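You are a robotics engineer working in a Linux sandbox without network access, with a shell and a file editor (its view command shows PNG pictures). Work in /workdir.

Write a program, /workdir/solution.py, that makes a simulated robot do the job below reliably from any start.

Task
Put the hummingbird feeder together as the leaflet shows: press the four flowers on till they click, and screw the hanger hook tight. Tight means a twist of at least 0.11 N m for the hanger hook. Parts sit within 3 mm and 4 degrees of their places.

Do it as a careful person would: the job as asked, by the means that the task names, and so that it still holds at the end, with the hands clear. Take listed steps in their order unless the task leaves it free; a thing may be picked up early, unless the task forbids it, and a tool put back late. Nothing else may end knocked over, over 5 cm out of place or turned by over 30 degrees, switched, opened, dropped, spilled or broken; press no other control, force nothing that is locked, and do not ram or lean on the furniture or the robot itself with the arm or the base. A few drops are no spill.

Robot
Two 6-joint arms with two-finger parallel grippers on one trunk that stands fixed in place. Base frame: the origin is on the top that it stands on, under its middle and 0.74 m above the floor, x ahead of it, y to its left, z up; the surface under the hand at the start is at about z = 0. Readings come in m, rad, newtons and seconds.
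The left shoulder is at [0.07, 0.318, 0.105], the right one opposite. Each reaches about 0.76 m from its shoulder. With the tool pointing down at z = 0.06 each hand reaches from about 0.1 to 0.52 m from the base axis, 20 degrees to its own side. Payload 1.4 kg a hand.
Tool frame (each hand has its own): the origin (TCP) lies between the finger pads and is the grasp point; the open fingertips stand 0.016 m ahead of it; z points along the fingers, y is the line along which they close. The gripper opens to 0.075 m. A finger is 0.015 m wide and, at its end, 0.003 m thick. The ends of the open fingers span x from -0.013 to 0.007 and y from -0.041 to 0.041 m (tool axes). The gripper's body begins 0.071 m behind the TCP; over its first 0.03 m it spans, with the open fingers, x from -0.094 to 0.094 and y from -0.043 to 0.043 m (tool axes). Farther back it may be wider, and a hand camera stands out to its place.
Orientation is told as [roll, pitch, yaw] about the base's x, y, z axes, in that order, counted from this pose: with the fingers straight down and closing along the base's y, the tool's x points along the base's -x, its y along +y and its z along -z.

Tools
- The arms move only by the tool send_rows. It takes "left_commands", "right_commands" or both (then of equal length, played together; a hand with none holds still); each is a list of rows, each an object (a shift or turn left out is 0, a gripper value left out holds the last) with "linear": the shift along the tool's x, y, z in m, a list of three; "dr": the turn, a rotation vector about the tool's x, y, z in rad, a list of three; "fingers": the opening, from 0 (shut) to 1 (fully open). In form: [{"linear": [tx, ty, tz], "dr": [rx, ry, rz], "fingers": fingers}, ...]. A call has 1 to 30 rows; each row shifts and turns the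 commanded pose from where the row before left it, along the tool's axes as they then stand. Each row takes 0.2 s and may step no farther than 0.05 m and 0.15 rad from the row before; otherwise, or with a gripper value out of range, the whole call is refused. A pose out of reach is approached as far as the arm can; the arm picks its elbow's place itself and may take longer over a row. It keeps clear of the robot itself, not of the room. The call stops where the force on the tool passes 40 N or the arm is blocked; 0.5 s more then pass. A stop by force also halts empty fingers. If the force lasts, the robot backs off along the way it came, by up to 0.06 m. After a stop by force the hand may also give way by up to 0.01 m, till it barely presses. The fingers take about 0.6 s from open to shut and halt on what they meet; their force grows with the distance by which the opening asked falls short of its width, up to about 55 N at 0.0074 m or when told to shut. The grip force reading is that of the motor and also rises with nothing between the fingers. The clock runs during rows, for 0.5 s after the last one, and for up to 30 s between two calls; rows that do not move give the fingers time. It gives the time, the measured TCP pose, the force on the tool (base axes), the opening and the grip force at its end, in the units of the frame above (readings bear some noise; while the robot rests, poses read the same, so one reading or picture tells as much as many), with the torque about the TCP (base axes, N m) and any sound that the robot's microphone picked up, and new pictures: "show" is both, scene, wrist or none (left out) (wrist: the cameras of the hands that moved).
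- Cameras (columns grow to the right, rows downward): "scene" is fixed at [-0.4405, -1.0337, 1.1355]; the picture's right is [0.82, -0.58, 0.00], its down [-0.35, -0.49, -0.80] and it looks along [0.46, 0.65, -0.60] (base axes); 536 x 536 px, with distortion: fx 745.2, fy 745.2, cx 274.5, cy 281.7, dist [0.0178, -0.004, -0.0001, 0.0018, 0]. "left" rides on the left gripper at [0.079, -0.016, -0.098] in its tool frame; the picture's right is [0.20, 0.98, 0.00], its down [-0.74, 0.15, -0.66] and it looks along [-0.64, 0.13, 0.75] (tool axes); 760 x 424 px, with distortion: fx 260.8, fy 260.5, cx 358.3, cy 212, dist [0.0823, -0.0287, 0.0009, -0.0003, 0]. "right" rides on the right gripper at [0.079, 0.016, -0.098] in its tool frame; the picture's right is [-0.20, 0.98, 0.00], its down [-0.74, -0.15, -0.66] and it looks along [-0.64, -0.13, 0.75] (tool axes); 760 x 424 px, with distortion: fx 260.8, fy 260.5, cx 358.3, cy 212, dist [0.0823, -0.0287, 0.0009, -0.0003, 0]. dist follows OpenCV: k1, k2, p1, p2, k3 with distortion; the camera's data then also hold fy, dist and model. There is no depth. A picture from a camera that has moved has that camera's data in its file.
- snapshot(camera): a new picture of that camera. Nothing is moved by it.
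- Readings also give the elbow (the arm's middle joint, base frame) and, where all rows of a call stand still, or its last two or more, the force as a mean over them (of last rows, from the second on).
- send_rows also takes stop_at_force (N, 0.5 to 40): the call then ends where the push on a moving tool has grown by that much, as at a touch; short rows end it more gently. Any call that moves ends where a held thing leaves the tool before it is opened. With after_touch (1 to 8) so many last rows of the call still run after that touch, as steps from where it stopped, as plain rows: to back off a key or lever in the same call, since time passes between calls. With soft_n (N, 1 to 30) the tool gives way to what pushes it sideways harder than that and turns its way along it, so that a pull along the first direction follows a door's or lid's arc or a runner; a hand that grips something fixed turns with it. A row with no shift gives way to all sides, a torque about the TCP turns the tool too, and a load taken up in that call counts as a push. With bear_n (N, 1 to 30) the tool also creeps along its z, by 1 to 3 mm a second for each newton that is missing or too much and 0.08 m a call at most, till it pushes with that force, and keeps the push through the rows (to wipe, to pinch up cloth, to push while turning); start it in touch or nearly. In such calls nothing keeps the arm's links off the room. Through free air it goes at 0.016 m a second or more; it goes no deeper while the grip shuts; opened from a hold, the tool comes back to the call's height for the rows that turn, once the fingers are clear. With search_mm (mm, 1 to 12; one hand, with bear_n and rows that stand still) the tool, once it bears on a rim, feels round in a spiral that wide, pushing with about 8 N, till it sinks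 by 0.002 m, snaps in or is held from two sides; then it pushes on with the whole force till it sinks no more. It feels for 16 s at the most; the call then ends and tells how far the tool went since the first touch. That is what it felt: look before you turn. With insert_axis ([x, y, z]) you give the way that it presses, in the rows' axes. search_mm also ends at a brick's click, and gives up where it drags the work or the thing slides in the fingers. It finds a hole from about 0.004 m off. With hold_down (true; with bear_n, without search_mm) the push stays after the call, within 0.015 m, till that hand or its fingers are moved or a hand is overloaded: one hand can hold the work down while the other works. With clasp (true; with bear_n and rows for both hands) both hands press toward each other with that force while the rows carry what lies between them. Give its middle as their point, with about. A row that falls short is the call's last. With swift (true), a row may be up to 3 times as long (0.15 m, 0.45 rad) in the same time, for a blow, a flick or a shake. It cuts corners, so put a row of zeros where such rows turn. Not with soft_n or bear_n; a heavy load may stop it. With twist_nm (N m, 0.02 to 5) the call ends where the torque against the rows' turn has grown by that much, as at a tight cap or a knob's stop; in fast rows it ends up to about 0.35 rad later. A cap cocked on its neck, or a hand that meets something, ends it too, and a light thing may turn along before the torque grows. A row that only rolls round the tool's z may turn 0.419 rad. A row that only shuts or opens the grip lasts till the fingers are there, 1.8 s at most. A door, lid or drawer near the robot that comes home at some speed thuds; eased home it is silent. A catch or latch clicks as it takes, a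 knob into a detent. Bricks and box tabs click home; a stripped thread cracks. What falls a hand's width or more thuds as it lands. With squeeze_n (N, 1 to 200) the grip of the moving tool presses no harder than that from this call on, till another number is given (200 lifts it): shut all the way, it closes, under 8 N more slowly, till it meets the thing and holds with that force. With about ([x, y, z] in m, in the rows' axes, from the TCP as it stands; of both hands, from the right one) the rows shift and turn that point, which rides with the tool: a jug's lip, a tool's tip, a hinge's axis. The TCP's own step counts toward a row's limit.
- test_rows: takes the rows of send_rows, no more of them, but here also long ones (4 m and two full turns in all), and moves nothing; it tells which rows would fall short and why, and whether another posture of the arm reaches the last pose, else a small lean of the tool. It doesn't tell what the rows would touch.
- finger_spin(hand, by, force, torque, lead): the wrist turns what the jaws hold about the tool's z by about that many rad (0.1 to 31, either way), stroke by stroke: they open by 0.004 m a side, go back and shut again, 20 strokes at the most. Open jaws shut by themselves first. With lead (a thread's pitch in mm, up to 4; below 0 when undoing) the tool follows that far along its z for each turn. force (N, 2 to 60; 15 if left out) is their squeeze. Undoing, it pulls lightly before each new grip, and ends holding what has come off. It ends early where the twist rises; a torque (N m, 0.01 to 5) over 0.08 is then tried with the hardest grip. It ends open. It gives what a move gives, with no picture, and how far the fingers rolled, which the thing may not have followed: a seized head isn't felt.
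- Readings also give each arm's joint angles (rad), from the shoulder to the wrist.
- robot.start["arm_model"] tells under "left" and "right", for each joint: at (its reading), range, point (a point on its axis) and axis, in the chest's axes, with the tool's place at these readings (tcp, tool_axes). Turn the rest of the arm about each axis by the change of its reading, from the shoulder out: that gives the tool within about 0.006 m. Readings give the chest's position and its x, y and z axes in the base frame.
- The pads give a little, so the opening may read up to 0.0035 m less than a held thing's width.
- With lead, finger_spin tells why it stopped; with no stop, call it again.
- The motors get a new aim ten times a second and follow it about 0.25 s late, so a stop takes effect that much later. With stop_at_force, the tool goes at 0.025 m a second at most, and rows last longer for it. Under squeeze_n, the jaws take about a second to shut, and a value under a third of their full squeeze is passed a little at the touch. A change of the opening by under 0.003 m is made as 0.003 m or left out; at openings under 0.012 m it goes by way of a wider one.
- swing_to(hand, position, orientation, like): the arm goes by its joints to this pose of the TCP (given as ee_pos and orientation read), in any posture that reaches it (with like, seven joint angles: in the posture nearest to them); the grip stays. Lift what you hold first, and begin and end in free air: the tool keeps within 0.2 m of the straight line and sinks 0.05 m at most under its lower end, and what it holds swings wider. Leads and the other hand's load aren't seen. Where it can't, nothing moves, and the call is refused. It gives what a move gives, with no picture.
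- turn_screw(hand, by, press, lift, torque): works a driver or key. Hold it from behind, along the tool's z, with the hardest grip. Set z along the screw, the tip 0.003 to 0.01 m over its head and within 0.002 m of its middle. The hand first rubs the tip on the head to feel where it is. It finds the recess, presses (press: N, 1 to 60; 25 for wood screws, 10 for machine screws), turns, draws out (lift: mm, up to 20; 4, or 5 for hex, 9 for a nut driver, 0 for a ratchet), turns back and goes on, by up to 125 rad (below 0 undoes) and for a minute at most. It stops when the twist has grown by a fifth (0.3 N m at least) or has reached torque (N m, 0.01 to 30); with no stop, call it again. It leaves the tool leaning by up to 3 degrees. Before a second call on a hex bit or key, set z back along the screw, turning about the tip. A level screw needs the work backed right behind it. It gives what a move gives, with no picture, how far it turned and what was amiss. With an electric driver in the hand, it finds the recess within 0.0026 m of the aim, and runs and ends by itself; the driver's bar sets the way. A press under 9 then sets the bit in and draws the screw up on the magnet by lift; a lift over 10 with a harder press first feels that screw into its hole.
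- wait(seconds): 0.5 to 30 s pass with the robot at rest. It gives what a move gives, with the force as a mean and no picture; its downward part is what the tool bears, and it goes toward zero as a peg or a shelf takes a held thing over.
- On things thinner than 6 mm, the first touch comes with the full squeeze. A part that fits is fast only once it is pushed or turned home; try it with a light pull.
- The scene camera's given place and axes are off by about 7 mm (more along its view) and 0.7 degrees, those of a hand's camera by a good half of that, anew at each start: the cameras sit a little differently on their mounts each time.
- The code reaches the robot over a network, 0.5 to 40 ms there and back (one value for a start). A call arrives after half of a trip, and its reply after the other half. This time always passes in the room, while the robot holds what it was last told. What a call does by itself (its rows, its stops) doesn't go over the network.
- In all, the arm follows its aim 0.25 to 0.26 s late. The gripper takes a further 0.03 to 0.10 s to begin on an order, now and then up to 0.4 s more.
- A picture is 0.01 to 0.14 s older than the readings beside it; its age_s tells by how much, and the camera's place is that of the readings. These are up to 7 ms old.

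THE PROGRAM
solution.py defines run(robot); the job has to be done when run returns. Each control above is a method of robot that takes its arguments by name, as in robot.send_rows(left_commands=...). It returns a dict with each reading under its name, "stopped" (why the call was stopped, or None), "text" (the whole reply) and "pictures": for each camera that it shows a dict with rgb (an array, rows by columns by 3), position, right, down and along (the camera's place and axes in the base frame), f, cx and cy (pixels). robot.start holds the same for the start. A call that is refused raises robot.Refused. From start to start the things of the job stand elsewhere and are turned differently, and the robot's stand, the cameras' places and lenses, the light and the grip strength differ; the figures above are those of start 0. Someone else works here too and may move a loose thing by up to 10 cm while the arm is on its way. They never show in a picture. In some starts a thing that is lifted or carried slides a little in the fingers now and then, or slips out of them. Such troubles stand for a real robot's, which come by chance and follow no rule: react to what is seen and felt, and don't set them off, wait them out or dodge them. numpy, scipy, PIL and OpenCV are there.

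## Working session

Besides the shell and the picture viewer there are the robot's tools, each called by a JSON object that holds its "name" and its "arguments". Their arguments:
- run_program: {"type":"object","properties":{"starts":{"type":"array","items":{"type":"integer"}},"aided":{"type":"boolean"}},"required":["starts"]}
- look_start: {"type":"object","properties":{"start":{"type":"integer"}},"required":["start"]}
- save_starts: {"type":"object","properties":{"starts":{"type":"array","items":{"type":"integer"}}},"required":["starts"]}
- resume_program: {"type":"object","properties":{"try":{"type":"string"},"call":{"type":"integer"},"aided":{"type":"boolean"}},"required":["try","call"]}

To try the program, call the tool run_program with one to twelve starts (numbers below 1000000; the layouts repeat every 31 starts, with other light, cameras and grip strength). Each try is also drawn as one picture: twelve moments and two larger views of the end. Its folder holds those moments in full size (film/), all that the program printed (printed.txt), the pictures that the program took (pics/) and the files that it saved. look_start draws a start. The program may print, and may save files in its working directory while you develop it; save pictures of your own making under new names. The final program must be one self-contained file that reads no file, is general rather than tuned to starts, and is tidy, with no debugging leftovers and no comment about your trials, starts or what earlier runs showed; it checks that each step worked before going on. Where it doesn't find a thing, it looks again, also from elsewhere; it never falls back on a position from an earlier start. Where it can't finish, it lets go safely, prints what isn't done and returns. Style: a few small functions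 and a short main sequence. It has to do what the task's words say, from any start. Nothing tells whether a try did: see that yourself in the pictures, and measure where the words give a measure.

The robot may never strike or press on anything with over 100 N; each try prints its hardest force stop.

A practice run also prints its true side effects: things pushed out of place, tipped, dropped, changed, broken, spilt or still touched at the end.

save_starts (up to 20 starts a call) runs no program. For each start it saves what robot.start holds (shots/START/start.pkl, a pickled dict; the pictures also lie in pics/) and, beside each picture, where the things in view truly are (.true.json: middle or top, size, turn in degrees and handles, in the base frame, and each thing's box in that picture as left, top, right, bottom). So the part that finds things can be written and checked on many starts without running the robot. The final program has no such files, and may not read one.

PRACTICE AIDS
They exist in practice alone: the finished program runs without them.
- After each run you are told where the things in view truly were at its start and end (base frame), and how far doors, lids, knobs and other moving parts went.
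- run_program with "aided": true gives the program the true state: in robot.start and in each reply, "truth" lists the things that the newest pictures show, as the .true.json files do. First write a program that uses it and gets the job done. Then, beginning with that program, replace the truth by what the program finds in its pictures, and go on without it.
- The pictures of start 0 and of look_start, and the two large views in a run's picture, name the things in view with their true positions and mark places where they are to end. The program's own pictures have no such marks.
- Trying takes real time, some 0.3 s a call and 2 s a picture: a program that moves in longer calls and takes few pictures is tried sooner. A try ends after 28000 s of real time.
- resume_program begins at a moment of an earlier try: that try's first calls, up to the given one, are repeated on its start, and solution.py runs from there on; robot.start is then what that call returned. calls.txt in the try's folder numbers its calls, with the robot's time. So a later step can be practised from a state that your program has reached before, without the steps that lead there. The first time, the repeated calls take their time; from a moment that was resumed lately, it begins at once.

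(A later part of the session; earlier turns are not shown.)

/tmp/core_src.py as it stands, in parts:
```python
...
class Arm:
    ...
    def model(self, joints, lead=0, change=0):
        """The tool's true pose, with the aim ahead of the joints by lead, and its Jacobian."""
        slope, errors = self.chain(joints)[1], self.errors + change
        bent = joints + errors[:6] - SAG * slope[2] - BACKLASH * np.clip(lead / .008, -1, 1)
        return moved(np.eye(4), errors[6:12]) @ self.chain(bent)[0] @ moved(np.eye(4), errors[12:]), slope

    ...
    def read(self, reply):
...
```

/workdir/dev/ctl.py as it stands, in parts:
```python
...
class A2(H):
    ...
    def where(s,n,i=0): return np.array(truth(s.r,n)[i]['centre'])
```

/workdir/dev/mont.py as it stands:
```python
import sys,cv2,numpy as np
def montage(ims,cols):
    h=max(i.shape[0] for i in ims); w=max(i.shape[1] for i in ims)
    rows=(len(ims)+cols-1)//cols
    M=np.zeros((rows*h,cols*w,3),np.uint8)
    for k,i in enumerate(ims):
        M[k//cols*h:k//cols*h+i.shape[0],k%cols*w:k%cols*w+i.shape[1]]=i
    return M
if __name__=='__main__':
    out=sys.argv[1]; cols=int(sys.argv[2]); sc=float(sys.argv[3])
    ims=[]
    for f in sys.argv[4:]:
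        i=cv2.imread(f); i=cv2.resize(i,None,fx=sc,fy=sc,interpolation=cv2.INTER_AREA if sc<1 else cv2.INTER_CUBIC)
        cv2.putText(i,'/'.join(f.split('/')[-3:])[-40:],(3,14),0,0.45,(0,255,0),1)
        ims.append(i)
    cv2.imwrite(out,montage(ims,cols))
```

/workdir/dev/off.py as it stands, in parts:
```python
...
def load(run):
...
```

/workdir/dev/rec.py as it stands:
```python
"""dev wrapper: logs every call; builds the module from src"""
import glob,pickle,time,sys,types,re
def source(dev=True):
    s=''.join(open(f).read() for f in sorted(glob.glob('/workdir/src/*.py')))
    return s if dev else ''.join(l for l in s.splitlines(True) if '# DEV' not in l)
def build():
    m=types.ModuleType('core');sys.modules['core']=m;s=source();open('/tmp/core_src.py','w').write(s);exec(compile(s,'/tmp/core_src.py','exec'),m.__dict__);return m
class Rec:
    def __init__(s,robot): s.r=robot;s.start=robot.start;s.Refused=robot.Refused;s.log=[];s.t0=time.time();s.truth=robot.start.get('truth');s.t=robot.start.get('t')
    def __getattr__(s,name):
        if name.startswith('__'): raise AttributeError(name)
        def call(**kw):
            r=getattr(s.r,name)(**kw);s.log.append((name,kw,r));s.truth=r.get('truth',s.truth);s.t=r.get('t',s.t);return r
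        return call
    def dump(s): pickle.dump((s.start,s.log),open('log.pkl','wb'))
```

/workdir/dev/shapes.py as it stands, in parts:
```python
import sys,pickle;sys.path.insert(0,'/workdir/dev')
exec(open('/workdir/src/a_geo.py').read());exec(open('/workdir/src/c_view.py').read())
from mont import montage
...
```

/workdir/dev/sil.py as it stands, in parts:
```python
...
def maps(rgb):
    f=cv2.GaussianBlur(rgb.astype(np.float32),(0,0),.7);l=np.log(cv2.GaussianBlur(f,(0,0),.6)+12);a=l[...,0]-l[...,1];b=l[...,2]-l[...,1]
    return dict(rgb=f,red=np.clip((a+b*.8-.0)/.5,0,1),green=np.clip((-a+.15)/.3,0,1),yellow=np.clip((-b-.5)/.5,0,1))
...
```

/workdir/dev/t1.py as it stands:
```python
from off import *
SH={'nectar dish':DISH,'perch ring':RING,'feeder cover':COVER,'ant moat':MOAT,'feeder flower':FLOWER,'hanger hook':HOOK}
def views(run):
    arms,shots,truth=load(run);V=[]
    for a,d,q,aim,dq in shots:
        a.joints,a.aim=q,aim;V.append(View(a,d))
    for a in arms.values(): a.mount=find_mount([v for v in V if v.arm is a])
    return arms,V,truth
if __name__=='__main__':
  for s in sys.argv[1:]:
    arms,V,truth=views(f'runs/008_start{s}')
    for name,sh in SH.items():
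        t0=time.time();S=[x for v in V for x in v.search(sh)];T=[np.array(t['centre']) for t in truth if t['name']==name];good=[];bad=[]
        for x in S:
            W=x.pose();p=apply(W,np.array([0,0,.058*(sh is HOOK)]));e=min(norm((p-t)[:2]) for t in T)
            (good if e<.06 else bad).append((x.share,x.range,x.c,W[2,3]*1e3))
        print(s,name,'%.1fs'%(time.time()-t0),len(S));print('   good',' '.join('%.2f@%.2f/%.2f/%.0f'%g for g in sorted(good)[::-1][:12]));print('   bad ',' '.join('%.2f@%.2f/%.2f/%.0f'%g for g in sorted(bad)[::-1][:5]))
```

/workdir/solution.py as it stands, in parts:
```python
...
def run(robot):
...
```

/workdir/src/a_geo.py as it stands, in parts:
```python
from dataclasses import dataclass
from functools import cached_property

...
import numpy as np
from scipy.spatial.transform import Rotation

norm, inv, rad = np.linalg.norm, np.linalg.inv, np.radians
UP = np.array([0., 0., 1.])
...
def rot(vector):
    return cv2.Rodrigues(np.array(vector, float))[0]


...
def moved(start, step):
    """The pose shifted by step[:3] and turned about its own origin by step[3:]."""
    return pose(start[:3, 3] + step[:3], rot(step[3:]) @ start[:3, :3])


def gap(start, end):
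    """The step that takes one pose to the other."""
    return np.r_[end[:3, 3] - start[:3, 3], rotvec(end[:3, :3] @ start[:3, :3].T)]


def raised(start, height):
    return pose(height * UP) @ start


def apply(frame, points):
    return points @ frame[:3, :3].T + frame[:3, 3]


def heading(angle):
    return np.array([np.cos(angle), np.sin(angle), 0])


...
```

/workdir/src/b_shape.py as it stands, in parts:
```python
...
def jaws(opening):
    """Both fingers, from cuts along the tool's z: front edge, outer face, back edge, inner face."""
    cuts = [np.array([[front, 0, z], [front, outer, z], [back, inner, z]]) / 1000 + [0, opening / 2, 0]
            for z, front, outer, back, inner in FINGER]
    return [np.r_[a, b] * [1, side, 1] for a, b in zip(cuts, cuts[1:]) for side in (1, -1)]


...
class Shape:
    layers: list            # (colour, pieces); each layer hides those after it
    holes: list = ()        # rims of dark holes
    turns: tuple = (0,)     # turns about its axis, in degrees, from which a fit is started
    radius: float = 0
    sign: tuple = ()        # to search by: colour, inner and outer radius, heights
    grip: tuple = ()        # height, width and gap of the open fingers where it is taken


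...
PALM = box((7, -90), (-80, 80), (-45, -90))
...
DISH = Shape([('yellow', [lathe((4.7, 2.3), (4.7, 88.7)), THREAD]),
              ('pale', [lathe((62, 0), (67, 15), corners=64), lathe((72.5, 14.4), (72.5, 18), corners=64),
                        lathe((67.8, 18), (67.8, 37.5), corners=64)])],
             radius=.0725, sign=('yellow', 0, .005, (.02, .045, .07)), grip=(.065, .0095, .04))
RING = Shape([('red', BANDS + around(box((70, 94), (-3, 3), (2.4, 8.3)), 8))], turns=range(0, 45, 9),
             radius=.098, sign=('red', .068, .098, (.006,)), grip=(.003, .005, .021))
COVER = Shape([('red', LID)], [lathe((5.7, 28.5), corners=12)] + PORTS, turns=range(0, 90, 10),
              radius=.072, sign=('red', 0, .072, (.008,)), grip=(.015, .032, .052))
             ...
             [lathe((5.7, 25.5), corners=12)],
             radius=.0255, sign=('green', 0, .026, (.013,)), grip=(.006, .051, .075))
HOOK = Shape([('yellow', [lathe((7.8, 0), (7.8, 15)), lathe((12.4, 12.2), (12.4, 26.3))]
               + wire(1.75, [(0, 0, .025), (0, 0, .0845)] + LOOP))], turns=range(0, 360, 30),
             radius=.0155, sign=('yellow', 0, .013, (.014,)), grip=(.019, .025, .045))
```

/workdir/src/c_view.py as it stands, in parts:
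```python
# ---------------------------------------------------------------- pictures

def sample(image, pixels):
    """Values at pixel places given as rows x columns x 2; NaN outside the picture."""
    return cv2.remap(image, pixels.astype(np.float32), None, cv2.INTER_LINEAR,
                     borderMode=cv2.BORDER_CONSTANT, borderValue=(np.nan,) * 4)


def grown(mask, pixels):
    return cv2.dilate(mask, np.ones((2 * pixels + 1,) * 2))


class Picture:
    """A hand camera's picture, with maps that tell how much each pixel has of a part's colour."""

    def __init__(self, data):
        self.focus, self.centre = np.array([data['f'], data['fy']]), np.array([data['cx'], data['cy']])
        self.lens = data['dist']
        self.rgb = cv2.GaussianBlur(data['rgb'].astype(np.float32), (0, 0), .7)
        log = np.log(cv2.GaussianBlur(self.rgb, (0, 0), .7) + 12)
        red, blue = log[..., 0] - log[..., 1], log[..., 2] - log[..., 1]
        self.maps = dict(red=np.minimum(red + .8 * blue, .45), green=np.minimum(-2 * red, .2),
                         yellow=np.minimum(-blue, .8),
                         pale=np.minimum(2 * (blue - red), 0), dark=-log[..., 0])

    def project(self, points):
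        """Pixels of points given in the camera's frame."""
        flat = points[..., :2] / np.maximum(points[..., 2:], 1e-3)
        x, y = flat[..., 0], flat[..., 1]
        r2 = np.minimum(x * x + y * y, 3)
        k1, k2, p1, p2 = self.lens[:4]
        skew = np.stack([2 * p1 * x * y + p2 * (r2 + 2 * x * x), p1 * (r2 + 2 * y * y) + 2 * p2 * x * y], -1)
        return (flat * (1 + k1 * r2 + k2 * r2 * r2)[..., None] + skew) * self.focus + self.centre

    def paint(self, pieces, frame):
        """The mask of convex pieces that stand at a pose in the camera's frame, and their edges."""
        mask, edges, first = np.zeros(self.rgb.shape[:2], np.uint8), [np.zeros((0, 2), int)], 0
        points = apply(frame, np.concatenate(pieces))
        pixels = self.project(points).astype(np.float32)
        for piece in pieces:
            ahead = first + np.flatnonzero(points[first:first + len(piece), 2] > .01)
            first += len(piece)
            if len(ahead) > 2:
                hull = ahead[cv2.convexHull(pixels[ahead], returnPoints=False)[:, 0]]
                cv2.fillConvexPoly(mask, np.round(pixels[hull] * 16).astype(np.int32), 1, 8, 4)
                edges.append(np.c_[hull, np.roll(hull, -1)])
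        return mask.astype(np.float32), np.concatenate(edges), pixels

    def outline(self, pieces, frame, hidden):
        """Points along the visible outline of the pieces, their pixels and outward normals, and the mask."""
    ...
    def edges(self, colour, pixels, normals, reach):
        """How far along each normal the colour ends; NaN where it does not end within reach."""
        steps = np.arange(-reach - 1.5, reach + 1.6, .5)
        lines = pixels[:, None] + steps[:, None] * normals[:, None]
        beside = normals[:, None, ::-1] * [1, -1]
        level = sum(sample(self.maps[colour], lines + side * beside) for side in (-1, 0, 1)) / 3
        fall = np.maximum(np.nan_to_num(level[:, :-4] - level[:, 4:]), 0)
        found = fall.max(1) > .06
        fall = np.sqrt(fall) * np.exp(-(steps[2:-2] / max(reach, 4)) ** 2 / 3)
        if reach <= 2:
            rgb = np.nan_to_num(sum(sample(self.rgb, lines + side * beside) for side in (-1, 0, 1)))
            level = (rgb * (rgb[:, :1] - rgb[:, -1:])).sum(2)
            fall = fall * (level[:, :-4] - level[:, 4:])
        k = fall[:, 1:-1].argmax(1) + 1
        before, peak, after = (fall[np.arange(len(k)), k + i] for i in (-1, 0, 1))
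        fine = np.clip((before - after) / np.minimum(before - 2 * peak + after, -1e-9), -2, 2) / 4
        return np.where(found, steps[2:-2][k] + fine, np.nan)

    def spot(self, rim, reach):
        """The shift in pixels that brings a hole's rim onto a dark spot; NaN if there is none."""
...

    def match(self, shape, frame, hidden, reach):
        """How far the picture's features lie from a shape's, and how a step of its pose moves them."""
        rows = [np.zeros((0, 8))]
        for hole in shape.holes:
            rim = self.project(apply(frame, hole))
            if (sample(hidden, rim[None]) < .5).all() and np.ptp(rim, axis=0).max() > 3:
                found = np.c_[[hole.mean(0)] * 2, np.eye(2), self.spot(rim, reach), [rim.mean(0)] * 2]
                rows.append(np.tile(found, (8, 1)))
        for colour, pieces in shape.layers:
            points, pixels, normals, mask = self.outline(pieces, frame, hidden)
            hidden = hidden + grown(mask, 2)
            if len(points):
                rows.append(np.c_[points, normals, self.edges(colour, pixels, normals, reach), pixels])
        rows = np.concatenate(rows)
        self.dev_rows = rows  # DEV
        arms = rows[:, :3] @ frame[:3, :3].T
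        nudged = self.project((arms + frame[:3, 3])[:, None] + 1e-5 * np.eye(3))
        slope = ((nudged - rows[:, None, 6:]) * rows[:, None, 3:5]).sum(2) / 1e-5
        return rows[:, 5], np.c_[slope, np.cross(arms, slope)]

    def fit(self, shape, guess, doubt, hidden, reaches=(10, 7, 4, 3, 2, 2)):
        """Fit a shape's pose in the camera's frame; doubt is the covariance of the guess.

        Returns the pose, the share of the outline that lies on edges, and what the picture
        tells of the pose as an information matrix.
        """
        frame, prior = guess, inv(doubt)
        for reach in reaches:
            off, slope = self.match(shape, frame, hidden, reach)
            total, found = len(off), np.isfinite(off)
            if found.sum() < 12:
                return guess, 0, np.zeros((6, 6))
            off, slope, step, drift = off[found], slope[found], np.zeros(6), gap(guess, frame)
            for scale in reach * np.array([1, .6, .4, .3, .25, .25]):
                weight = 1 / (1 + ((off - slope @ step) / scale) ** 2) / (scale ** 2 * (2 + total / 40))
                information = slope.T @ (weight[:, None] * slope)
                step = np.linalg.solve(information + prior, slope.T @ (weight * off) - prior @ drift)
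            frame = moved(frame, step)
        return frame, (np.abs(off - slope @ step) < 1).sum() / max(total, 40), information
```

```bash
cd /workdir && python - <<'E'
s=open('src/c_view.py').read()
a=s.index("    def match(self")
s=s[:a]+'''    def match(self, shape, frame, hidden, reach):
        """How far the picture's features lie from a shape's, and how a step of its pose moves them.

        The slope's last column is for blur, which swells or shrinks the whole outline.
        """
        rows = [np.zeros((0, 9))]
        for hole in shape.holes:
            rim = self.project(apply(frame, hole))
            if (sample(hidden, rim[None]) < .5).all() and np.ptp(rim, axis=0).max() > 3:
                found = np.c_[[hole.mean(0)] * 2, np.eye(2), self.spot(rim, reach), [rim.mean(0)] * 2, [0, 0]]
                rows.append(np.tile(found, (8, 1)))
        for colour, pieces in shape.layers:
            points, pixels, normals, mask = self.outline(pieces, frame, hidden)
            hidden = hidden + grown(mask, 2)
            if len(points):
                off = self.edges(colour, pixels, normals, reach)
                rows.append(np.c_[points, normals, off, pixels, np.ones(len(off))])
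        rows = np.concatenate(rows)
        self.dev_rows = rows  # DEV
        arms = rows[:, :3] @ frame[:3, :3].T
        nudged = self.project((arms + frame[:3, 3])[:, None] + 1e-5 * np.eye(3))
        slope = ((nudged - rows[:, None, 6:8]) * rows[:, None, 3:5]).sum(2) / 1e-5
        return rows[:, 5], np.c_[slope, np.cross(arms, slope), rows[:, 8]]

    def fit(self, shape, guess, doubt, hidden, reaches):
        """Fit a shape's pose in the camera's frame; doubt is the covariance of the guess."""
        frame, prior = guess, block_diag(inv(doubt), SWELL ** -2)
        for reach in reaches:
            off, slope = self.match(shape, frame, hidden, reach)
            total, found = len(off), np.isfinite(off)
            if found.sum() < 12:
                return Fit(guess, 0, np.zeros((6, 6)), np.zeros(6))
            off, slope, step, drift = off[found], slope[found], np.zeros(7), np.r_[gap(guess, frame), 0]
            for scale in reach * np.array([1, .6, .4, .3, .25, .25]):
                weight = 1 / (1 + ((off - slope @ step) / scale) ** 2) / (scale ** 2 * (2 + total / 40))
                told = slope.T @ (weight[:, None] * slope)
                step = np.linalg.solve(told + prior, slope.T @ (weight * off) - prior @ drift)
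            frame = moved(frame, step[:6])
        self.dev_swell = step[6]  # DEV
        share = (np.abs(off - slope @ step) < 1).sum() / max(total, 25)
        told = told[:6, :6] - np.outer(told[6, :6], told[6, :6]) / (told[6, 6] + prior[6, 6])
        return Fit(frame, share, told, inv(doubt) @ gap(guess, frame))


'''
s=s.replace('''# ---------------------------------------------------------------- pictures

''','''# ---------------------------------------------------------------- pictures

SWELL = .5      # pixels by which blur may move an outline


@dataclass
class Fit:
    frame: np.ndarray           # the pose in the camera's frame
    share: float                # how much of the outline lies on edges
    information: np.ndarray     # what the picture alone tells of the pose
    pull: np.ndarray            # how hard it pulls the pose away from the guess


''')
open('src/c_view.py','w').write(s)
s=open('src/a_geo.py').read().replace("from scipy.spatial","from scipy.linalg import block_diag\nfrom scipy.spatial")
open('src/a_geo.py','w').write(s)
s=open('src/b_shape.py').read()
s=s.replace("sign=('yellow', 0, .005,","sign=(0, .005,").replace("sign=('red', ","sign=(").replace("sign=('yellow', ","sign=(").replace("sign=('green', ","sign=(")
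s=s.replace("to search by: colour, inner and outer radius, heights","to search by: inner and outer radius of its first colour, heights")
s=s.replace("    radius: float = 0\n","    radius: float = 0\n    contrast: float = .33   # how far its first colour stands out\n")
s=s.replace("radius=.0725,","radius=.0725, contrast=.2,").replace("radius=.0155,","radius=.0155, contrast=.2,")
open('src/b_shape.py','w').write(s)
E
cat > src/e_scene.py <<'E'
# ---------------------------------------------------------------- finding things

CELL = .003
GRID = np.stack(np.meshgrid(np.arange(-.2, .9, CELL), np.arange(-.9, .9, CELL), [0], indexing='ij'), -1)[:, :, 0]


def spread(frame, shifts, turns):
    """The covariance of a pose that may be shifted along and turned about a frame's axes."""
    axes = np.kron(np.eye(2), frame[:3, :3])
    return axes @ np.diag(np.r_[shifts, turns] ** 2) @ axes.T


def on_grid(plan, points):
    return sample(plan, (points - GRID[0, 0])[..., 1::-1] / CELL)


def annulus_mean(plan, inner, outer):
    """Each cell's mean over a ring round it; NaN where less than half of that ring is seen."""
    steps = np.arange(-int(outer / CELL), int(outer / CELL) + 1) * CELL
    radius = np.hypot(steps, steps[:, None])
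    kernel = np.float32((radius >= inner) & (radius <= outer))
    total, seen = (cv2.filter2D(np.float32(x), -1, kernel / kernel.sum(), borderType=cv2.BORDER_CONSTANT)
                   for x in (np.nan_to_num(plan), np.isfinite(plan)))
    return total / np.where(seen > .55, seen, np.nan)


def lying(plan, nut):
    """The hook's pose, from the place of its nut and the way in which the plan shows a thin line."""
    def ridge(angle):
        line = nut[:3, 3] + np.arange(.016, .064, CELL)[:, None] * heading(angle)
        middle, left, right = on_grid(plan, line + np.array([0, -.008, .008])[:, None, None] * heading(angle + rad(90)))
        return np.clip(np.nan_to_num(middle - np.maximum(left, right)), -.1, .1).mean()

    angle = max(rad(np.arange(0, 360, 3)), key=ridge)
    axes = np.c_[heading(angle + rad(90)), UP, heading(angle)]
    return pose(nut[:3, 3] + .013 * UP - .016 * heading(angle), axes) if ridge(angle) > .02 else None


class Sighting:
    """A shape's pose as one picture showed it; it moves along as the arm's errors are learnt."""

    def __init__(self, view, fit, quality):
        self.arm, self.joints, self.lead = view.arm, view.joints, view.lead
        self.frame, self.quality, self.range = fit.frame, quality, norm(fit.frame[:3, 3])
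        axes, doubt = np.kron(np.eye(2), view.eye[:3, :3]), inv(fit.information + 30 * np.eye(6))
        self.doubt, self.rest = axes @ doubt @ axes.T, axes @ doubt @ fit.pull

    def pose(self, change=0):
        return self.arm.model(self.joints, self.lead, change)[0] @ self.arm.mount @ self.frame

    @cached_property
    def slope(self):
        now = self.pose()
        return np.transpose([gap(now, self.pose(change)) for change in 1e-4 * np.eye(len(ERRORS))]) / 1e-4


class View(Picture):
    """A picture together with the posture of the arm that took it."""

    def __init__(self, arm, data):
        super().__init__(data)
        self.data, self.arm, self.opening = data, arm, arm.opening
        self.joints, self.lead = arm.joints, arm.aim - arm.joints

    @property
    def eye(self):
        return self.arm.model(self.joints, self.lead)[0] @ self.arm.mount

    @cached_property
    def hidden(self):
        return grown(self.paint(jaws(self.opening) + [PALM], inv(self.arm.mount))[0], 3)

    def plan(self, image, height):
        """An image as seen from above on a level plane; NaN where it is hidden or seen too flatly."""
        eye, pixels = self.eye, np.full(GRID.shape[:2] + (2,), -9.)
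        near = norm(GRID[..., :2] - eye[:2, 3], axis=2) < 2.2 * (eye[2, 3] - height)
        points = apply(inv(eye), GRID[near] + height * UP)
        pixels[near] = np.where(points[:, 2:] > .02, self.project(points), -9)
        return sample(np.where(self.hidden, np.nan, image), pixels)

    def search(self, shape, doubt):
        """Sightings of all that looks like this shape lying on the table."""
        inner, outer, heights = shape.sign
        plans = [self.plan(self.maps[shape.layers[0][0]], height) for height in heights]
        score = np.nan_to_num(np.min([annulus_mean(plan, inner, outer)
                                      - annulus_mean(plan, outer + .006, 1.2 * outer + .015) for plan in plans], 0))
        peaks = (score > .25 * shape.contrast) & (score == grown(score, int(max(outer, .015) / CELL)))
        guesses = [pose(GRID[x, y]) for x, y in np.argwhere(peaks)[np.argsort(-score[peaks])[:12]]]
        if shape is HOOK:
            guesses = [lying(plans[0], guess) for guess in guesses]
        return [self.locate(shape, guess, .012, doubt) for guess in guesses if guess is not None]

    def locate(self, shape, guess, shift, height, turns=None):
        """The best fit of a shape near a pose that may be off by so much sideways and in height."""
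        eye, tilt = self.eye, .1 if shape is HOOK else 3 * height
        frame, height = inv(eye) @ guess, np.hypot(height, .004 * (shape is HOOK))
        doubt = spread(inv(eye), (shift, shift, height), (0, 0, 0)) + spread(frame, (0, 0, 0), (tilt, tilt, .3))
        reach = np.clip(self.focus[0] * shift / norm(frame[:3, 3]), 5, 20)
        fit = self.fit(shape, frame, doubt, self.hidden, np.geomspace(reach, 4, int(reach / 5) + 2))
        if fit.share > .25:
            start = pose(frame[:3, 3] + gap(frame, fit.frame)[:3] * [1, 1, 0], frame[:3, :3])
            fit = max((self.fit(shape, frame @ pose(axes=rot(rad(angle) * UP)), doubt, self.hidden, (5, 3, 2, 2),
                                fit.frame @ pose(axes=rot(rad(angle) * UP)))
                       for angle in turns or shape.turns), key=lambda fit: fit.share)
        x = Sighting(self, fit, fit.share * np.clip(self.contrast(shape, fit.frame) / shape.contrast, 0, 1))  # DEV
        x.view, x.shape = self, shape  # DEV
        return x  # DEV
        return Sighting(self, fit, fit.share * np.clip(self.contrast(shape, fit.frame) / shape.contrast, 0, 1))

    def contrast(self, shape, frame):
        """How much more of its colour the picture has on a shape than round it."""
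        colour, pieces = shape.layers[0]
        mask = self.paint(pieces, frame)[0]
        inside, outside = (self.maps[colour][part > self.hidden] for part in (mask, grown(mask, 6) - grown(mask, 2)))
        return np.percentile(inside, 35) - np.median(outside) if min(len(inside), len(outside)) > 15 else 0


def find_mount(views):
    """Where the camera sits on the hand, from the open fingers in the mean of some pictures."""
    picture = Picture({**views[0].data, 'rgb': np.mean([view.data['rgb'] for view in views], 0)})
    frame, lever = inv(MOUNTS[views[0].arm.hand]), np.eye(6)
    lever[:3, 3:] = np.cross(np.eye(3), frame[:3, 3]).T
    doubt = lever @ spread(np.eye(4), (.003, .003, .006), [.005] * 3) @ lever.T
    fits = [picture.fit(Shape([('dark', jaws(views[0].opening))]), frame, doubt, picture.paint([PALM], frame)[0],
                        (16, 12, 8, 5, 3, 2, 2), raised(frame, depth)) for depth in (-.007, 0, .007)]
    return inv(max(fits, key=lambda fit: fit.share).frame)


def calibrate(arms, tracks):
    """Fit the arms' errors so that the sightings in each track agree and stand level on the table."""
    count = len(ERRORS)
    prior = np.r_[np.tile(ERRORS, len(arms)), np.ones(2 * len(tracks))] ** -2
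    for _ in range(2):
        misses, slopes = [], []
        for k, track in enumerate(tracks):
            poses = [sighting.pose() for sighting in track]
            middle = np.mean(poses, 0)[:3, 3] * [1, 1, 0]
            for sighting, found in zip(track, poses):
                slope, first = np.zeros((5, len(prior))), count * arms.index(sighting.arm)
                slope[:, first:first + count] = sighting.slope[:5]
                slope[[0, 1], count * len(arms) + 2 * k + np.arange(2)] = -1
                noise = np.diag(np.repeat([.0003 + .003 * sighting.range, .004], [3, 2]) ** 2)
                white = inv(np.linalg.cholesky(sighting.doubt[:5, :5] + noise))
                miss = np.r_[found[:3, 3] - middle, np.cross(UP, found[:3, 2])[:2]]
                misses.append(white @ (miss + sighting.rest[:5]))
                slopes.append(white @ slope)
        if not misses:
            return
        misses, slopes = np.array(misses), np.array(slopes)
        drift, weight = np.r_[np.ravel([arm.errors for arm in arms]), np.zeros(2 * len(tracks))], np.ones(len(misses))
        for scale in (30, 15, 8, 5, 3, 3, 3, 3):
            weighted = (slopes * weight[:, None, None]).reshape(-1, len(prior)).T
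            step = -np.linalg.solve(weighted @ slopes.reshape(-1, len(prior)) + np.diag(prior),
                                    weighted @ misses.ravel() + prior * drift)
            weight = 1 / (1 + ((misses + slopes @ step) ** 2).sum(1) / scale ** 2)
        for arm, change in zip(arms, step[:count * len(arms)].reshape(-1, count)):
            arm.errors = arm.errors + change
    return norm(misses + slopes @ step, axis=1)  # DEV


def group(sightings, within):
    """Sightings gathered by place, the best supported group first."""
    groups = []
    for sighting in sorted(sightings, key=lambda sighting: -sighting.quality / (sighting.range + 1)):
        place = sighting.pose()[:2, 3]
        near = [track for middle, track in groups if norm(middle - place) < within]
        if near:
            near[0].append(sighting)
        else:
            groups.append((place, [sighting]))
    return sorted((track for _, track in groups), key=support, reverse=True)


def support(track):
    return sum(sighting.quality ** 4 for sighting in track)


E
python - <<'E'
s=open('/workdir/src/e_scene.py').read()
s=s.replace("            start = pose(frame[:3, 3] + gap(frame, fit.frame)[:3] * [1, 1, 0], frame[:3, :3])\n","")
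open('/workdir/src/e_scene.py','w').write(s)
s=open('/workdir/src/c_view.py').read()
s=s.replace("def fit(self, shape, guess, doubt, hidden, reaches):","def fit(self, shape, guess, doubt, hidden, reaches, start=None):").replace("frame, prior = guess, block","frame, prior = guess if start is None else start, block")
open('/workdir/src/c_view.py','w').write(s)
E
cat > dev/t2.py <<'E'
from t1 import *
def survey(run,verbose=True):
    arms,V,truth=views(run);A=list(arms.values());t0=time.time()
    tracks=[g for sh in(DISH,RING,COVER) for g in group([x for v in V for x in v.search(sh,.015) if x.quality>.7],.1)[:1]]
    r=calibrate(A,tracks)
    if verbose: print(run,'n',[len(t) for t in tracks],'chi med %.1f max %.1f'%(np.median(r),r.max()))
    G={n:group([x for v in V for x in v.search(sh,.003) if x.quality>.55],.02) for n,sh in SH.items()}
    tracks=[g for n in G if n!='hanger hook' for g in G[n][:4 if 'flower' in n else 1]];r=calibrate(A,tracks)
    if verbose:
      print('  n',[len(t) for t in tracks],'chi med %.1f max %.1f'%(np.median(r),r.max()),'%.0fs'%(time.time()-t0))
      for n,gs in G.items():
        T=[np.array(t['centre']) for t in truth if t['name']==n];o=[]
        for g in gs[:len(T)+2]:
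            p=apply(g[0].pose(),np.array([0,0,.058*(n=='hanger hook')]));e=min(((p-t)[:2] for t in T),key=norm)
            o.append('%.1f(%d):%s'%(support(g),len(g),(e*1e3).round().astype(int) if norm(e)<.05 else 'X%.2f,%.2f'%tuple(p[:2])))
        print('  ',n,' '.join(o))
    return arms,V,truth,G
if __name__=='__main__':
    for s in sys.argv[1:]: survey(f'runs/008_start{s}')
E
(python dev/t2.py 0 7 12 > /tmp/o1 2>&1 &  python dev/t2.py 17 24 30 > /tmp/o2 2>&1; wait); cat /tmp/o1 /tmp/o2
```

```text
runs/008_start0 n [6, 5, 7] chi med 2.2 max 5.7
  n [7, 5, 7, 6, 9, 7, 7, 7] chi med 1.2 max 3.6 43s
   nectar dish 5.0(7):[-7 -4]
   perch ring 2.3(5):[-5 -7]
   feeder cover 6.9(7):[-12  -3]
   ant moat 4.5(6):[-5 -5]
   feeder flower 7.0(9):[-7 -3] 5.7(7):[-6 -2] 4.8(7):[-4 -4] 4.4(7):[-8 -3] 0.5(2):X0.32,0.55 0.2(1):X0.46,0.81
   hanger hook 0.5(2):[ 5 -2] 0.5(1):[4 6] 0.4(1):X0.38,0.27
runs/008_start7 n [7, 3, 7] chi med 3.5 max 11.8
  n [8, 3, 7, 5, 5, 6, 6, 5] chi med 1.2 max 5.1 50s
   nectar dish 3.1(8):[-11  -2]
   perch ring 1.1(3):[-6 -4]
   feeder cover 6.9(7):[-14  -1]
   ant moat 3.6(5):[-10   1]
   feeder flower 4.0(5):[-12   0] 3.8(6):[-9 -3] 3.2(6):[-12  -2] 2.2(5):[-6 -2] 0.9(3):X0.43,0.24 0.7(2):X0.46,0.61
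   hanger hook 1.0(4):[-5 -4] 0.1(1):X0.39,-0.08
runs/008_start12 n [6, 5, 5] chi med 2.2 max 6.7
  n [6, 6, 6, 3, 8, 8, 7, 2] chi med 1.2 max 8.6 50s
   nectar dish 4.1(6):[-7 10]
   perch ring 4.3(6):[-15  12]
   feeder cover 5.3(6):[9 8]
   ant moat 2.1(3):[-15  21] 0.5(1):[-34  13]
   feeder flower 7.6(8):[-8  5] 6.5(8):[-2  5] 4.3(7):[1 9] 2.0(2):[-2 -3] 0.6(2):X0.73,0.48 0.1(1):X0.71,0.47
   hanger hook 1.3(2):[-19  28] 0.1(1):[-44 -10]
runs/008_start17 n [4, 6, 2] chi med 1.8 max 8.6
  n [5, 6, 2, 7, 10, 6, 6, 3] chi med 1.1 max 4.6 50s
   nectar dish 3.4(5):[-14  -5]
   perch ring 2.9(6):[-10  -7]
   feeder cover 2.0(2):[-19   1]
   ant moat 5.6(7):[-7 -6]
   feeder flower 8.1(10):[-11  -1] 4.9(6):[-12  -4] 3.7(6):[-14  -1] 2.3(3):[-17  -2] 1.3(7):X0.24,-0.14 0.7(3):X0.45,0.28
   hanger hook 3.4(6):[-11  -2] 0.2(1):X0.34,0.44 0.1(1):X0.21,-0.43
runs/008_start24 n [7, 4, 8] chi med 2.7 max 8.9
  n [7, 6, 7, 2, 8, 8, 7, 5] chi med 1.1 max 5.5 45s
   nectar dish 6.0(7):[-17  -7]
   perch ring 2.5(6):[-18  -9]
   feeder cover 6.5(7):[-17  -4]
   ant moat 1.0(2):[-19 -10]
   feeder flower 5.9(8):[-15  -4] 5.6(8):[-17  -5] 5.2(7):[-14  -6] 3.3(5):[-13  -5]
   hanger hook 0.3(1):X0.36,0.57 0.2(1):X0.49,0.38 0.2(1):X0.51,0.75
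runs/008_start30 n [7, 5, 7] chi med 2.4 max 11.0
  n [7, 5, 7, 3, 9, 5, 5, 5] chi med 1.1 max 3.3 49s
   nectar dish 3.9(7):[-7 -2]
   perch ring 2.8(5):[-9 -4]
   feeder cover 6.9(7):[-11  -3]
   ant moat 1.4(3):[-11  -7]
   feeder flower 7.6(9):[-6 -2] 4.3(5):[-6 -2] 4.2(5):[-2  0] 2.3(5):[-12  -4] 0.5(2):X0.46,0.70 0.1(1):X0.46,0.82
   hanger hook 0.6(2):[-9 -6] 0.3(1):X0.35,0.26 0.1(1):X0.58,0.19
```

```bash
cd /workdir && cat > dev/t3.py <<'E'
from t2 import *
import core
for s in sys.argv[1:]:
    arms,V,truth,G=survey(f'runs/008_start{s}',False);A=list(arms.values())
    data=[]
    for n in G:
        if n=='hanger hook': continue
        for g in G[n][:4 if 'flower' in n else 1]:
            T=min((np.array(t['centre']) for t in truth if t['name']==n),key=lambda t:norm(t[:2]-g[0].pose()[:2,3]))
            data+=[(x,T,n) for x in g]
    for a in A:
      print(s,a.hand,'free ',(a.errors*1e3).round(0))
      for sd in (ERRORS,np.where((np.arange(18)>=6)&(np.arange(18)<9),.03,ERRORS)):
        for it in range(3):
            M=[];S=[]
            for x,T,n in data:
                if x.arm is not a: continue
                W=x.pose();w=inv(np.linalg.cholesky(x.doubt[:5,:5]+np.diag(np.repeat([.0003+.003*x.range,.004],[3,2])**2)))
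                M.append(w@(np.r_[W[:3,3]-T*[1,1,0],np.cross(UP,W[:3,2])[:2]]+x.rest[:5]));S.append(w@x.slope[:5])
            M=np.array(M);S=np.array(S);wt=1/(1+(M**2).sum(1)/(100 if it==0 else 9));Wt=(S*wt[:,None,None]).reshape(-1,18).T
            st=-np.linalg.solve(Wt@S.reshape(-1,18)+np.diag(sd**-2),Wt@M.ravel()+a.errors/sd**2);a.errors=a.errors+st
        print('        truth',(a.errors*1e3).round(0),'chi med %.2f'%np.median(norm(M+S@st,axis=1)),len(M))
    print(a.points[0],a.base)
E
(python dev/t3.py 0 24 > /tmp/o1 2>&1 &  python dev/t3.py 17 12 > /tmp/o2 2>&1; wait); cat /tmp/o1 /tmp/o2
```

```text
0 left free  [  1.  -9.  13.   2. -13.   3.   0.  -2.  -0.   4.  -7.  -1.  -1.  -0.  -0.  -3.  -1.  -0.]
        truth [-16.  -6.  10.   0. -15.   1.   3.   1.  -0.   3.  -7.  -6.  -0.   0.  -0.  -3.  -1.  -0.] chi med 1.28 29
        truth [ -9.  -4.   5.   4. -15.   1.   5.   1.  -1.   3.  -7.   0.  -0.   0.  -0.  -3.  -1.  -0.] chi med 1.31 29
0 right free  [ 16. -29.  28.  -7.   7.  27.  -0.   2.  -1.   1.  -6.   1.  -2.   1.  -0.   1.   1.   0.]
        truth [  6. -21.  22. -10.   3.  23.   3.   1.  -1.  -0.  -7.  10.  -1.   1.  -0.   3.   1.  -0.] chi med 1.45 26
        truth [ 19. -17.   3.   3.   4.  24.   8.   2.  -5.  -1.  -6.   1.  -1.   1.  -0.   2.   1.   0.] chi med 1.36 26
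[ 0.0601 -0.3     0.0639] [ 0.0601 -0.3     0.    ]
24 left free  [ 25. -12.   1.  47.  -6.  20.  -0.   0.   0.   2.   0.  -0.   0.  -1.  -0.   3.  -1.   0.]
        truth [ -4. -10.  -1.  47.  -5.  20.   7.   3.   0.   4.   0. -17.   1.  -1.  -0.   3.  -1.  -0.] chi med 1.48 25
        truth [ 16. -15.   8.  44.  -6.  22.  13.   3.   2.   3.   0.  -1.   0.  -1.  -0.   3.  -0.  -0.] chi med 1.23 25
24 right free  [  4. -21.  22.  52.  21. -53.   0.  -0.  -0.  -7.  -7.   0.  -1.   1.  -0.  -4.  -3.  -1.]
        truth [-24. -10.  16.  48.  16. -60.   8.   2.   0.  -8.  -8.  22.  -1.   0.  -0.  -3.  -3.  -1.] chi med 1.34 25
        truth [ 12. -17.  18.  53.  21. -52.  19.   3.  -1.  -8.  -8.   1.  -1.   1.  -0.  -4.  -3.  -1.] chi med 1.00 25
[ 0.06   -0.3     0.0642] [ 0.06 -0.3   0.  ]
17 left free  [ 19. -19.  22. -25. -40.  13.  -0.  -1.  -1.   4. -11.  -1.  -1.   0.   0.   5.  -1.  -0.]
        truth [ -2. -13.  20. -28. -40.  11.   1.   1.  -1.   4. -10.  -3.  -1.  -0.   0.   4.  -1.  -0.] chi med 1.13 19
        truth [  1.  -6.  -6. -12. -41.  11.   3.   1.  -6.   5. -10.  -0.  -1.  -0.  -0.   4.  -1.  -0.] chi med 1.11 19
17 right free  [ -7. -22.  21.  48.  27.  33.   0.   1.  -0.  -1.   5.   1.  -2.   0.  -0.  -0.  -7.   0.]
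        truth [ -8. -17.  16.  48.  29.  35.   7.  -0.   0.  -0.   6.  18.  -2.   1.  -0.   0.  -6.   0.] chi med 1.28 26
        truth [  7. -19.  17.  48.  26.  32.  13.   1.  -0.  -1.   6.   0.  -2.   0.  -1.   1.  -6.   0.] chi med 1.22 26
[ 0.06   -0.3     0.0643] [ 0.06 -0.3   0.  ]
12 left free  [-31. -39.  36.  17.  19. -27.   0.  -0.  -1.   3.  -6.  -0.  -2.  -1.  -0.  -1.  -4.   1.]
        truth [-10. -35.  33.  16.  16. -31.   6.   1.  -1.   3.  -6. -16.  -2.  -1.  -0.  -1.  -4.   1.] chi med 1.36 28
        truth [  6. -25.   9.  30.  15. -31.  11.  -0.  -5.   3.  -6.  -0.  -2.  -1.  -0.  -1.  -4.   1.] chi med 1.34 28
12 right free  [ 44. -20.  22. -95. -21.  28.  -0.   0.  -2.  -2.  -3.   0.  -3.   1.   0.  -0.  -4.  -0.]
        truth [ 34. -24.  20. -89. -11.  36.  -6.   0.  -2.  -1.  -2. -15.  -4.   2.  -0.  -1.  -2.  -0.] chi med 1.49 18
        truth [  2.   3. -36. -65. -17.  30. -16.  -1. -13.  -4.  -2.  -0.  -3.   2.  -1.   0.  -3.  -0.] chi med 1.46 18
[ 0.06   -0.3     0.0641] [ 0.06 -0.3   0.  ]
```

```bash
cd /workdir && cat > dev/p1.py <<'E'
from t2 import *
import cProfile,pstats
cv2.setNumThreads(1)
cProfile.run("survey('runs/008_start0',False)",'/tmp/prof');pstats.Stats('/tmp/prof').sort_stats('tottime').print_stats(14)
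E
python dev/p1.py | cut -c1-150 | head -30; python -c "
import numpy; numpy.show_config()" | grep -i -E "name|threads" | head; env | grep -i thread
```

```text
Fri Dec 25 21:34:55 2026    /tmp/prof

         18831500 function calls (18690346 primitive calls) in 35.942 seconds

   Ordered by: internal time
   List reduced from 350 to 14 due to restriction <14>

   ncalls  tottime  percall  cumtime  percall filename:lineno(function)
      832    4.588    0.006    4.588    0.006 {filter2D}
    37683    2.431    0.000    2.821    0.000 /tmp/core_src.py:174(project)
      208    1.953    0.009    4.911    0.024 /tmp/core_src.py:509(plan)
    10905    1.897    0.000    1.897    0.000 {dilate}
     9830    1.665    0.000    7.814    0.001 /tmp/core_src.py:183(paint)
   191036    1.370    0.000    1.370    0.000 {method 'reduce' of 'numpy.ufunc' objects}
     8871    1.356    0.000    9.442    0.001 /tmp/core_src.py:197(outline)
    91736    0.887    0.000    0.887    0.000 {remap}
     2249    0.846    0.000   20.384    0.009 /tmp/core_src.py:268(fit)
     8871    0.775    0.000    2.428    0.000 /tmp/core_src.py:216(edges)
     7890    0.759    0.000   17.069    0.002 /tmp/core_src.py:244(match)
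    78069    0.663    0.000    0.663    0.000 /tmp/core_src.py:44(apply)


      "name": "gcc",
      "name": "cython",
      "name": "gcc",
      "name": "scipy-openblas",
      "openblas configuration": "OpenBLAS 0.3.30  USE64BITINT DYNAMIC_ARCH NO_AFFINITY Haswell MAX_THREADS=64",
      "name": "scipy-openblas",
      "openblas configuration": "OpenBLAS 0.3.30  USE64BITINT DYNAMIC_ARCH NO_AFFINITY Haswell MAX_THREADS=64",
numpy/__config__.py:155: UserWarning: Install `pyyaml` for better output
  warnings.warn("Install `pyyaml` for better output", stacklevel=1)
```

```bash
cd /workdir && python - <<'E'
s=open('src/c_view.py').read()
a=s.index("class Picture:");b=s.index("    def project(")
s=s[:a]+'''class Picture:
    """A hand camera's picture, to which shapes can be fitted."""

    def __init__(self, data):
        self.data, self.lens = data, data['dist']
        self.focus, self.centre = np.array([data['f'], data['fy']]), np.array([data['cx'], data['cy']])

    @property
    @lru_cache(2)
    def maps(self):
        """The smoothed picture, and how much each pixel has of each part's colour."""
        rgb = cv2.GaussianBlur(self.data['rgb'].astype(np.float32), (0, 0), .7)
        log = np.log(cv2.GaussianBlur(rgb, (0, 0), .7) + 12)
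        red, blue = log[..., 0] - log[..., 1], log[..., 2] - log[..., 1]
        return dict(rgb=rgb, red=np.minimum(red + .8 * blue, .45), green=np.minimum(-2 * red, .2),
                    yellow=np.minimum(-blue, .8), pale=np.minimum(2 * (blue - red), 0), dark=-log[..., 0])

'''+s[b:]
s=s.replace("self.rgb.shape[:2]","self.data['rgb'].shape[:2]").replace("sample(self.rgb,","sample(self.maps['rgb'],")
s=s.replace("edges.append(np.c_[hull, np.roll(hull, -1)])","edges.append(np.array([hull, hull[np.arange(1 - len(hull), 1)]]).T)")
s=s.replace("np.ones((2 * pixels + 1,) * 2))","np.ones((2 * pixels + 1,) * 2, np.uint8))")
open('src/c_view.py','w').write(s)
s=open('src/a_geo.py').read().replace("import cached_property","import cached_property, lru_cache")
open('src/a_geo.py','w').write(s)
s=open('src/e_scene.py').read().replace("self.data, self.arm, self.opening = data, arm, arm.opening","self.arm, self.opening = arm, arm.opening").replace("CELL = .003","CELL = .004")
open('src/e_scene.py','w').write(s)
s=open('dev/off.py').read().replace("c.rgb[","c.data['rgb'][")
open('dev/off.py','w').write(s)
E
cat > dev/t4.py <<'E'
from t2 import *
for s in sys.argv[1:]:
    arms,V,truth,G=survey(f'runs/008_start{s}',False)
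    P=[v.plan(v.maps['rgb'][...,c],0) for v in V for c in range(3)];P=np.array(P).reshape(len(V),3,*GRID.shape[:2]).transpose(0,2,3,1)
    pickle.dump((P,np.array([v.eye for v in V]),[v.arm.hand for v in V],{n:[g[0].pose() for g in gs[:4 if 'flower' in n else 1]] for n,gs in G.items()},truth),open(f'/tmp/plans{s}.pkl','wb'))
E
(python dev/t4.py 0 7 12 > /tmp/o1 2>&1 &  python dev/t4.py 17 24 30 > /tmp/o2 2>&1; wait); cat /tmp/o1 /tmp/o2
cat > dev/t5.py <<'E'
from off import *
import warnings;warnings.simplefilter('ignore')
ims=[]
for s in (0,7,12,17,24,30):
    P,E,H,parts,truth=pickle.load(open(f'/tmp/plans{s}.pkl','rb'))
    L=np.log(P+3);ch=np.stack([L[...,0]-L[...,1],L[...,2]-L[...,1]],-1)
    near=np.zeros(GRID.shape[:2],bool)
    for T in parts['feeder flower']+parts['feeder cover']+parts['nectar dish']: d=norm(GRID[...,:2]-T[:2,3],axis=2);near|=(d>.08)&(d<.1)
    ref={h:np.nanmedian(ch[np.array(H)==h][:,near].reshape(-1,2),0) for h in('left','right')};print(s,ref)
    ok=[];seen=[];rough=[]
    for c,l,h,e in zip(ch,L,H,E):
        t=ref[h];u=t/norm(t);al=c@u/norm(t);ac=c@[u[1],-u[0]]
        good=(al>.6)&(al<1.7)&(abs(ac)<.07+.05*(al-1));ok.append(good);seen.append(np.isfinite(al))
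        g=np.where(good,l[...,1],np.nan).astype(np.float32);r=abs(g-annulus_mean(g,0,.016));rough.append(r)
    ok,seen=np.array(ok),np.array(seen);n=ok.sum(0);m=seen.sum(0)
    free=(n>=2)|((n>=1)&(m<=2));R=np.nanmedian(rough,0)
    med=np.nan_to_num(np.nanmedian(np.where(ok[...,None],P,np.nan),0))[...,::-1].astype(np.uint8)
    ims+= [x[::-1,::-1] for x in(med,cv2.cvtColor(np.uint8(255*free),8),cv2.cvtColor(np.uint8(np.clip(np.nan_to_num(R)*255/.15,0,255)),8))]
cv2.imwrite('dev/a.png',cv2.resize(montage(ims,3),None,fx=1.2,fy=1.1))
E
python dev/t5.py
```

```text
0 {'left': array([ 0.122 , -0.2038], dtype=float32), 'right': array([ 0.1592, -0.227 ], dtype=float32)}
7 {'left': array([ 0.0805, -0.1333], dtype=float32), 'right': array([ 0.1246, -0.1744], dtype=float32)}
12 {'left': array([ 0.0876, -0.201 ], dtype=float32), 'right': array([ 0.063 , -0.2073], dtype=float32)}
17 {'left': array([ 0.1253, -0.2536], dtype=float32), 'right': array([ 0.127 , -0.2206], dtype=float32)}
24 {'left': array([ 0.1135, -0.1717], dtype=float32), 'right': array([ 0.0828, -0.2079], dtype=float32)}
30 {'left': array([ 0.0969, -0.1743], dtype=float32), 'right': array([ 0.1049, -0.1838], dtype=float32)}
```

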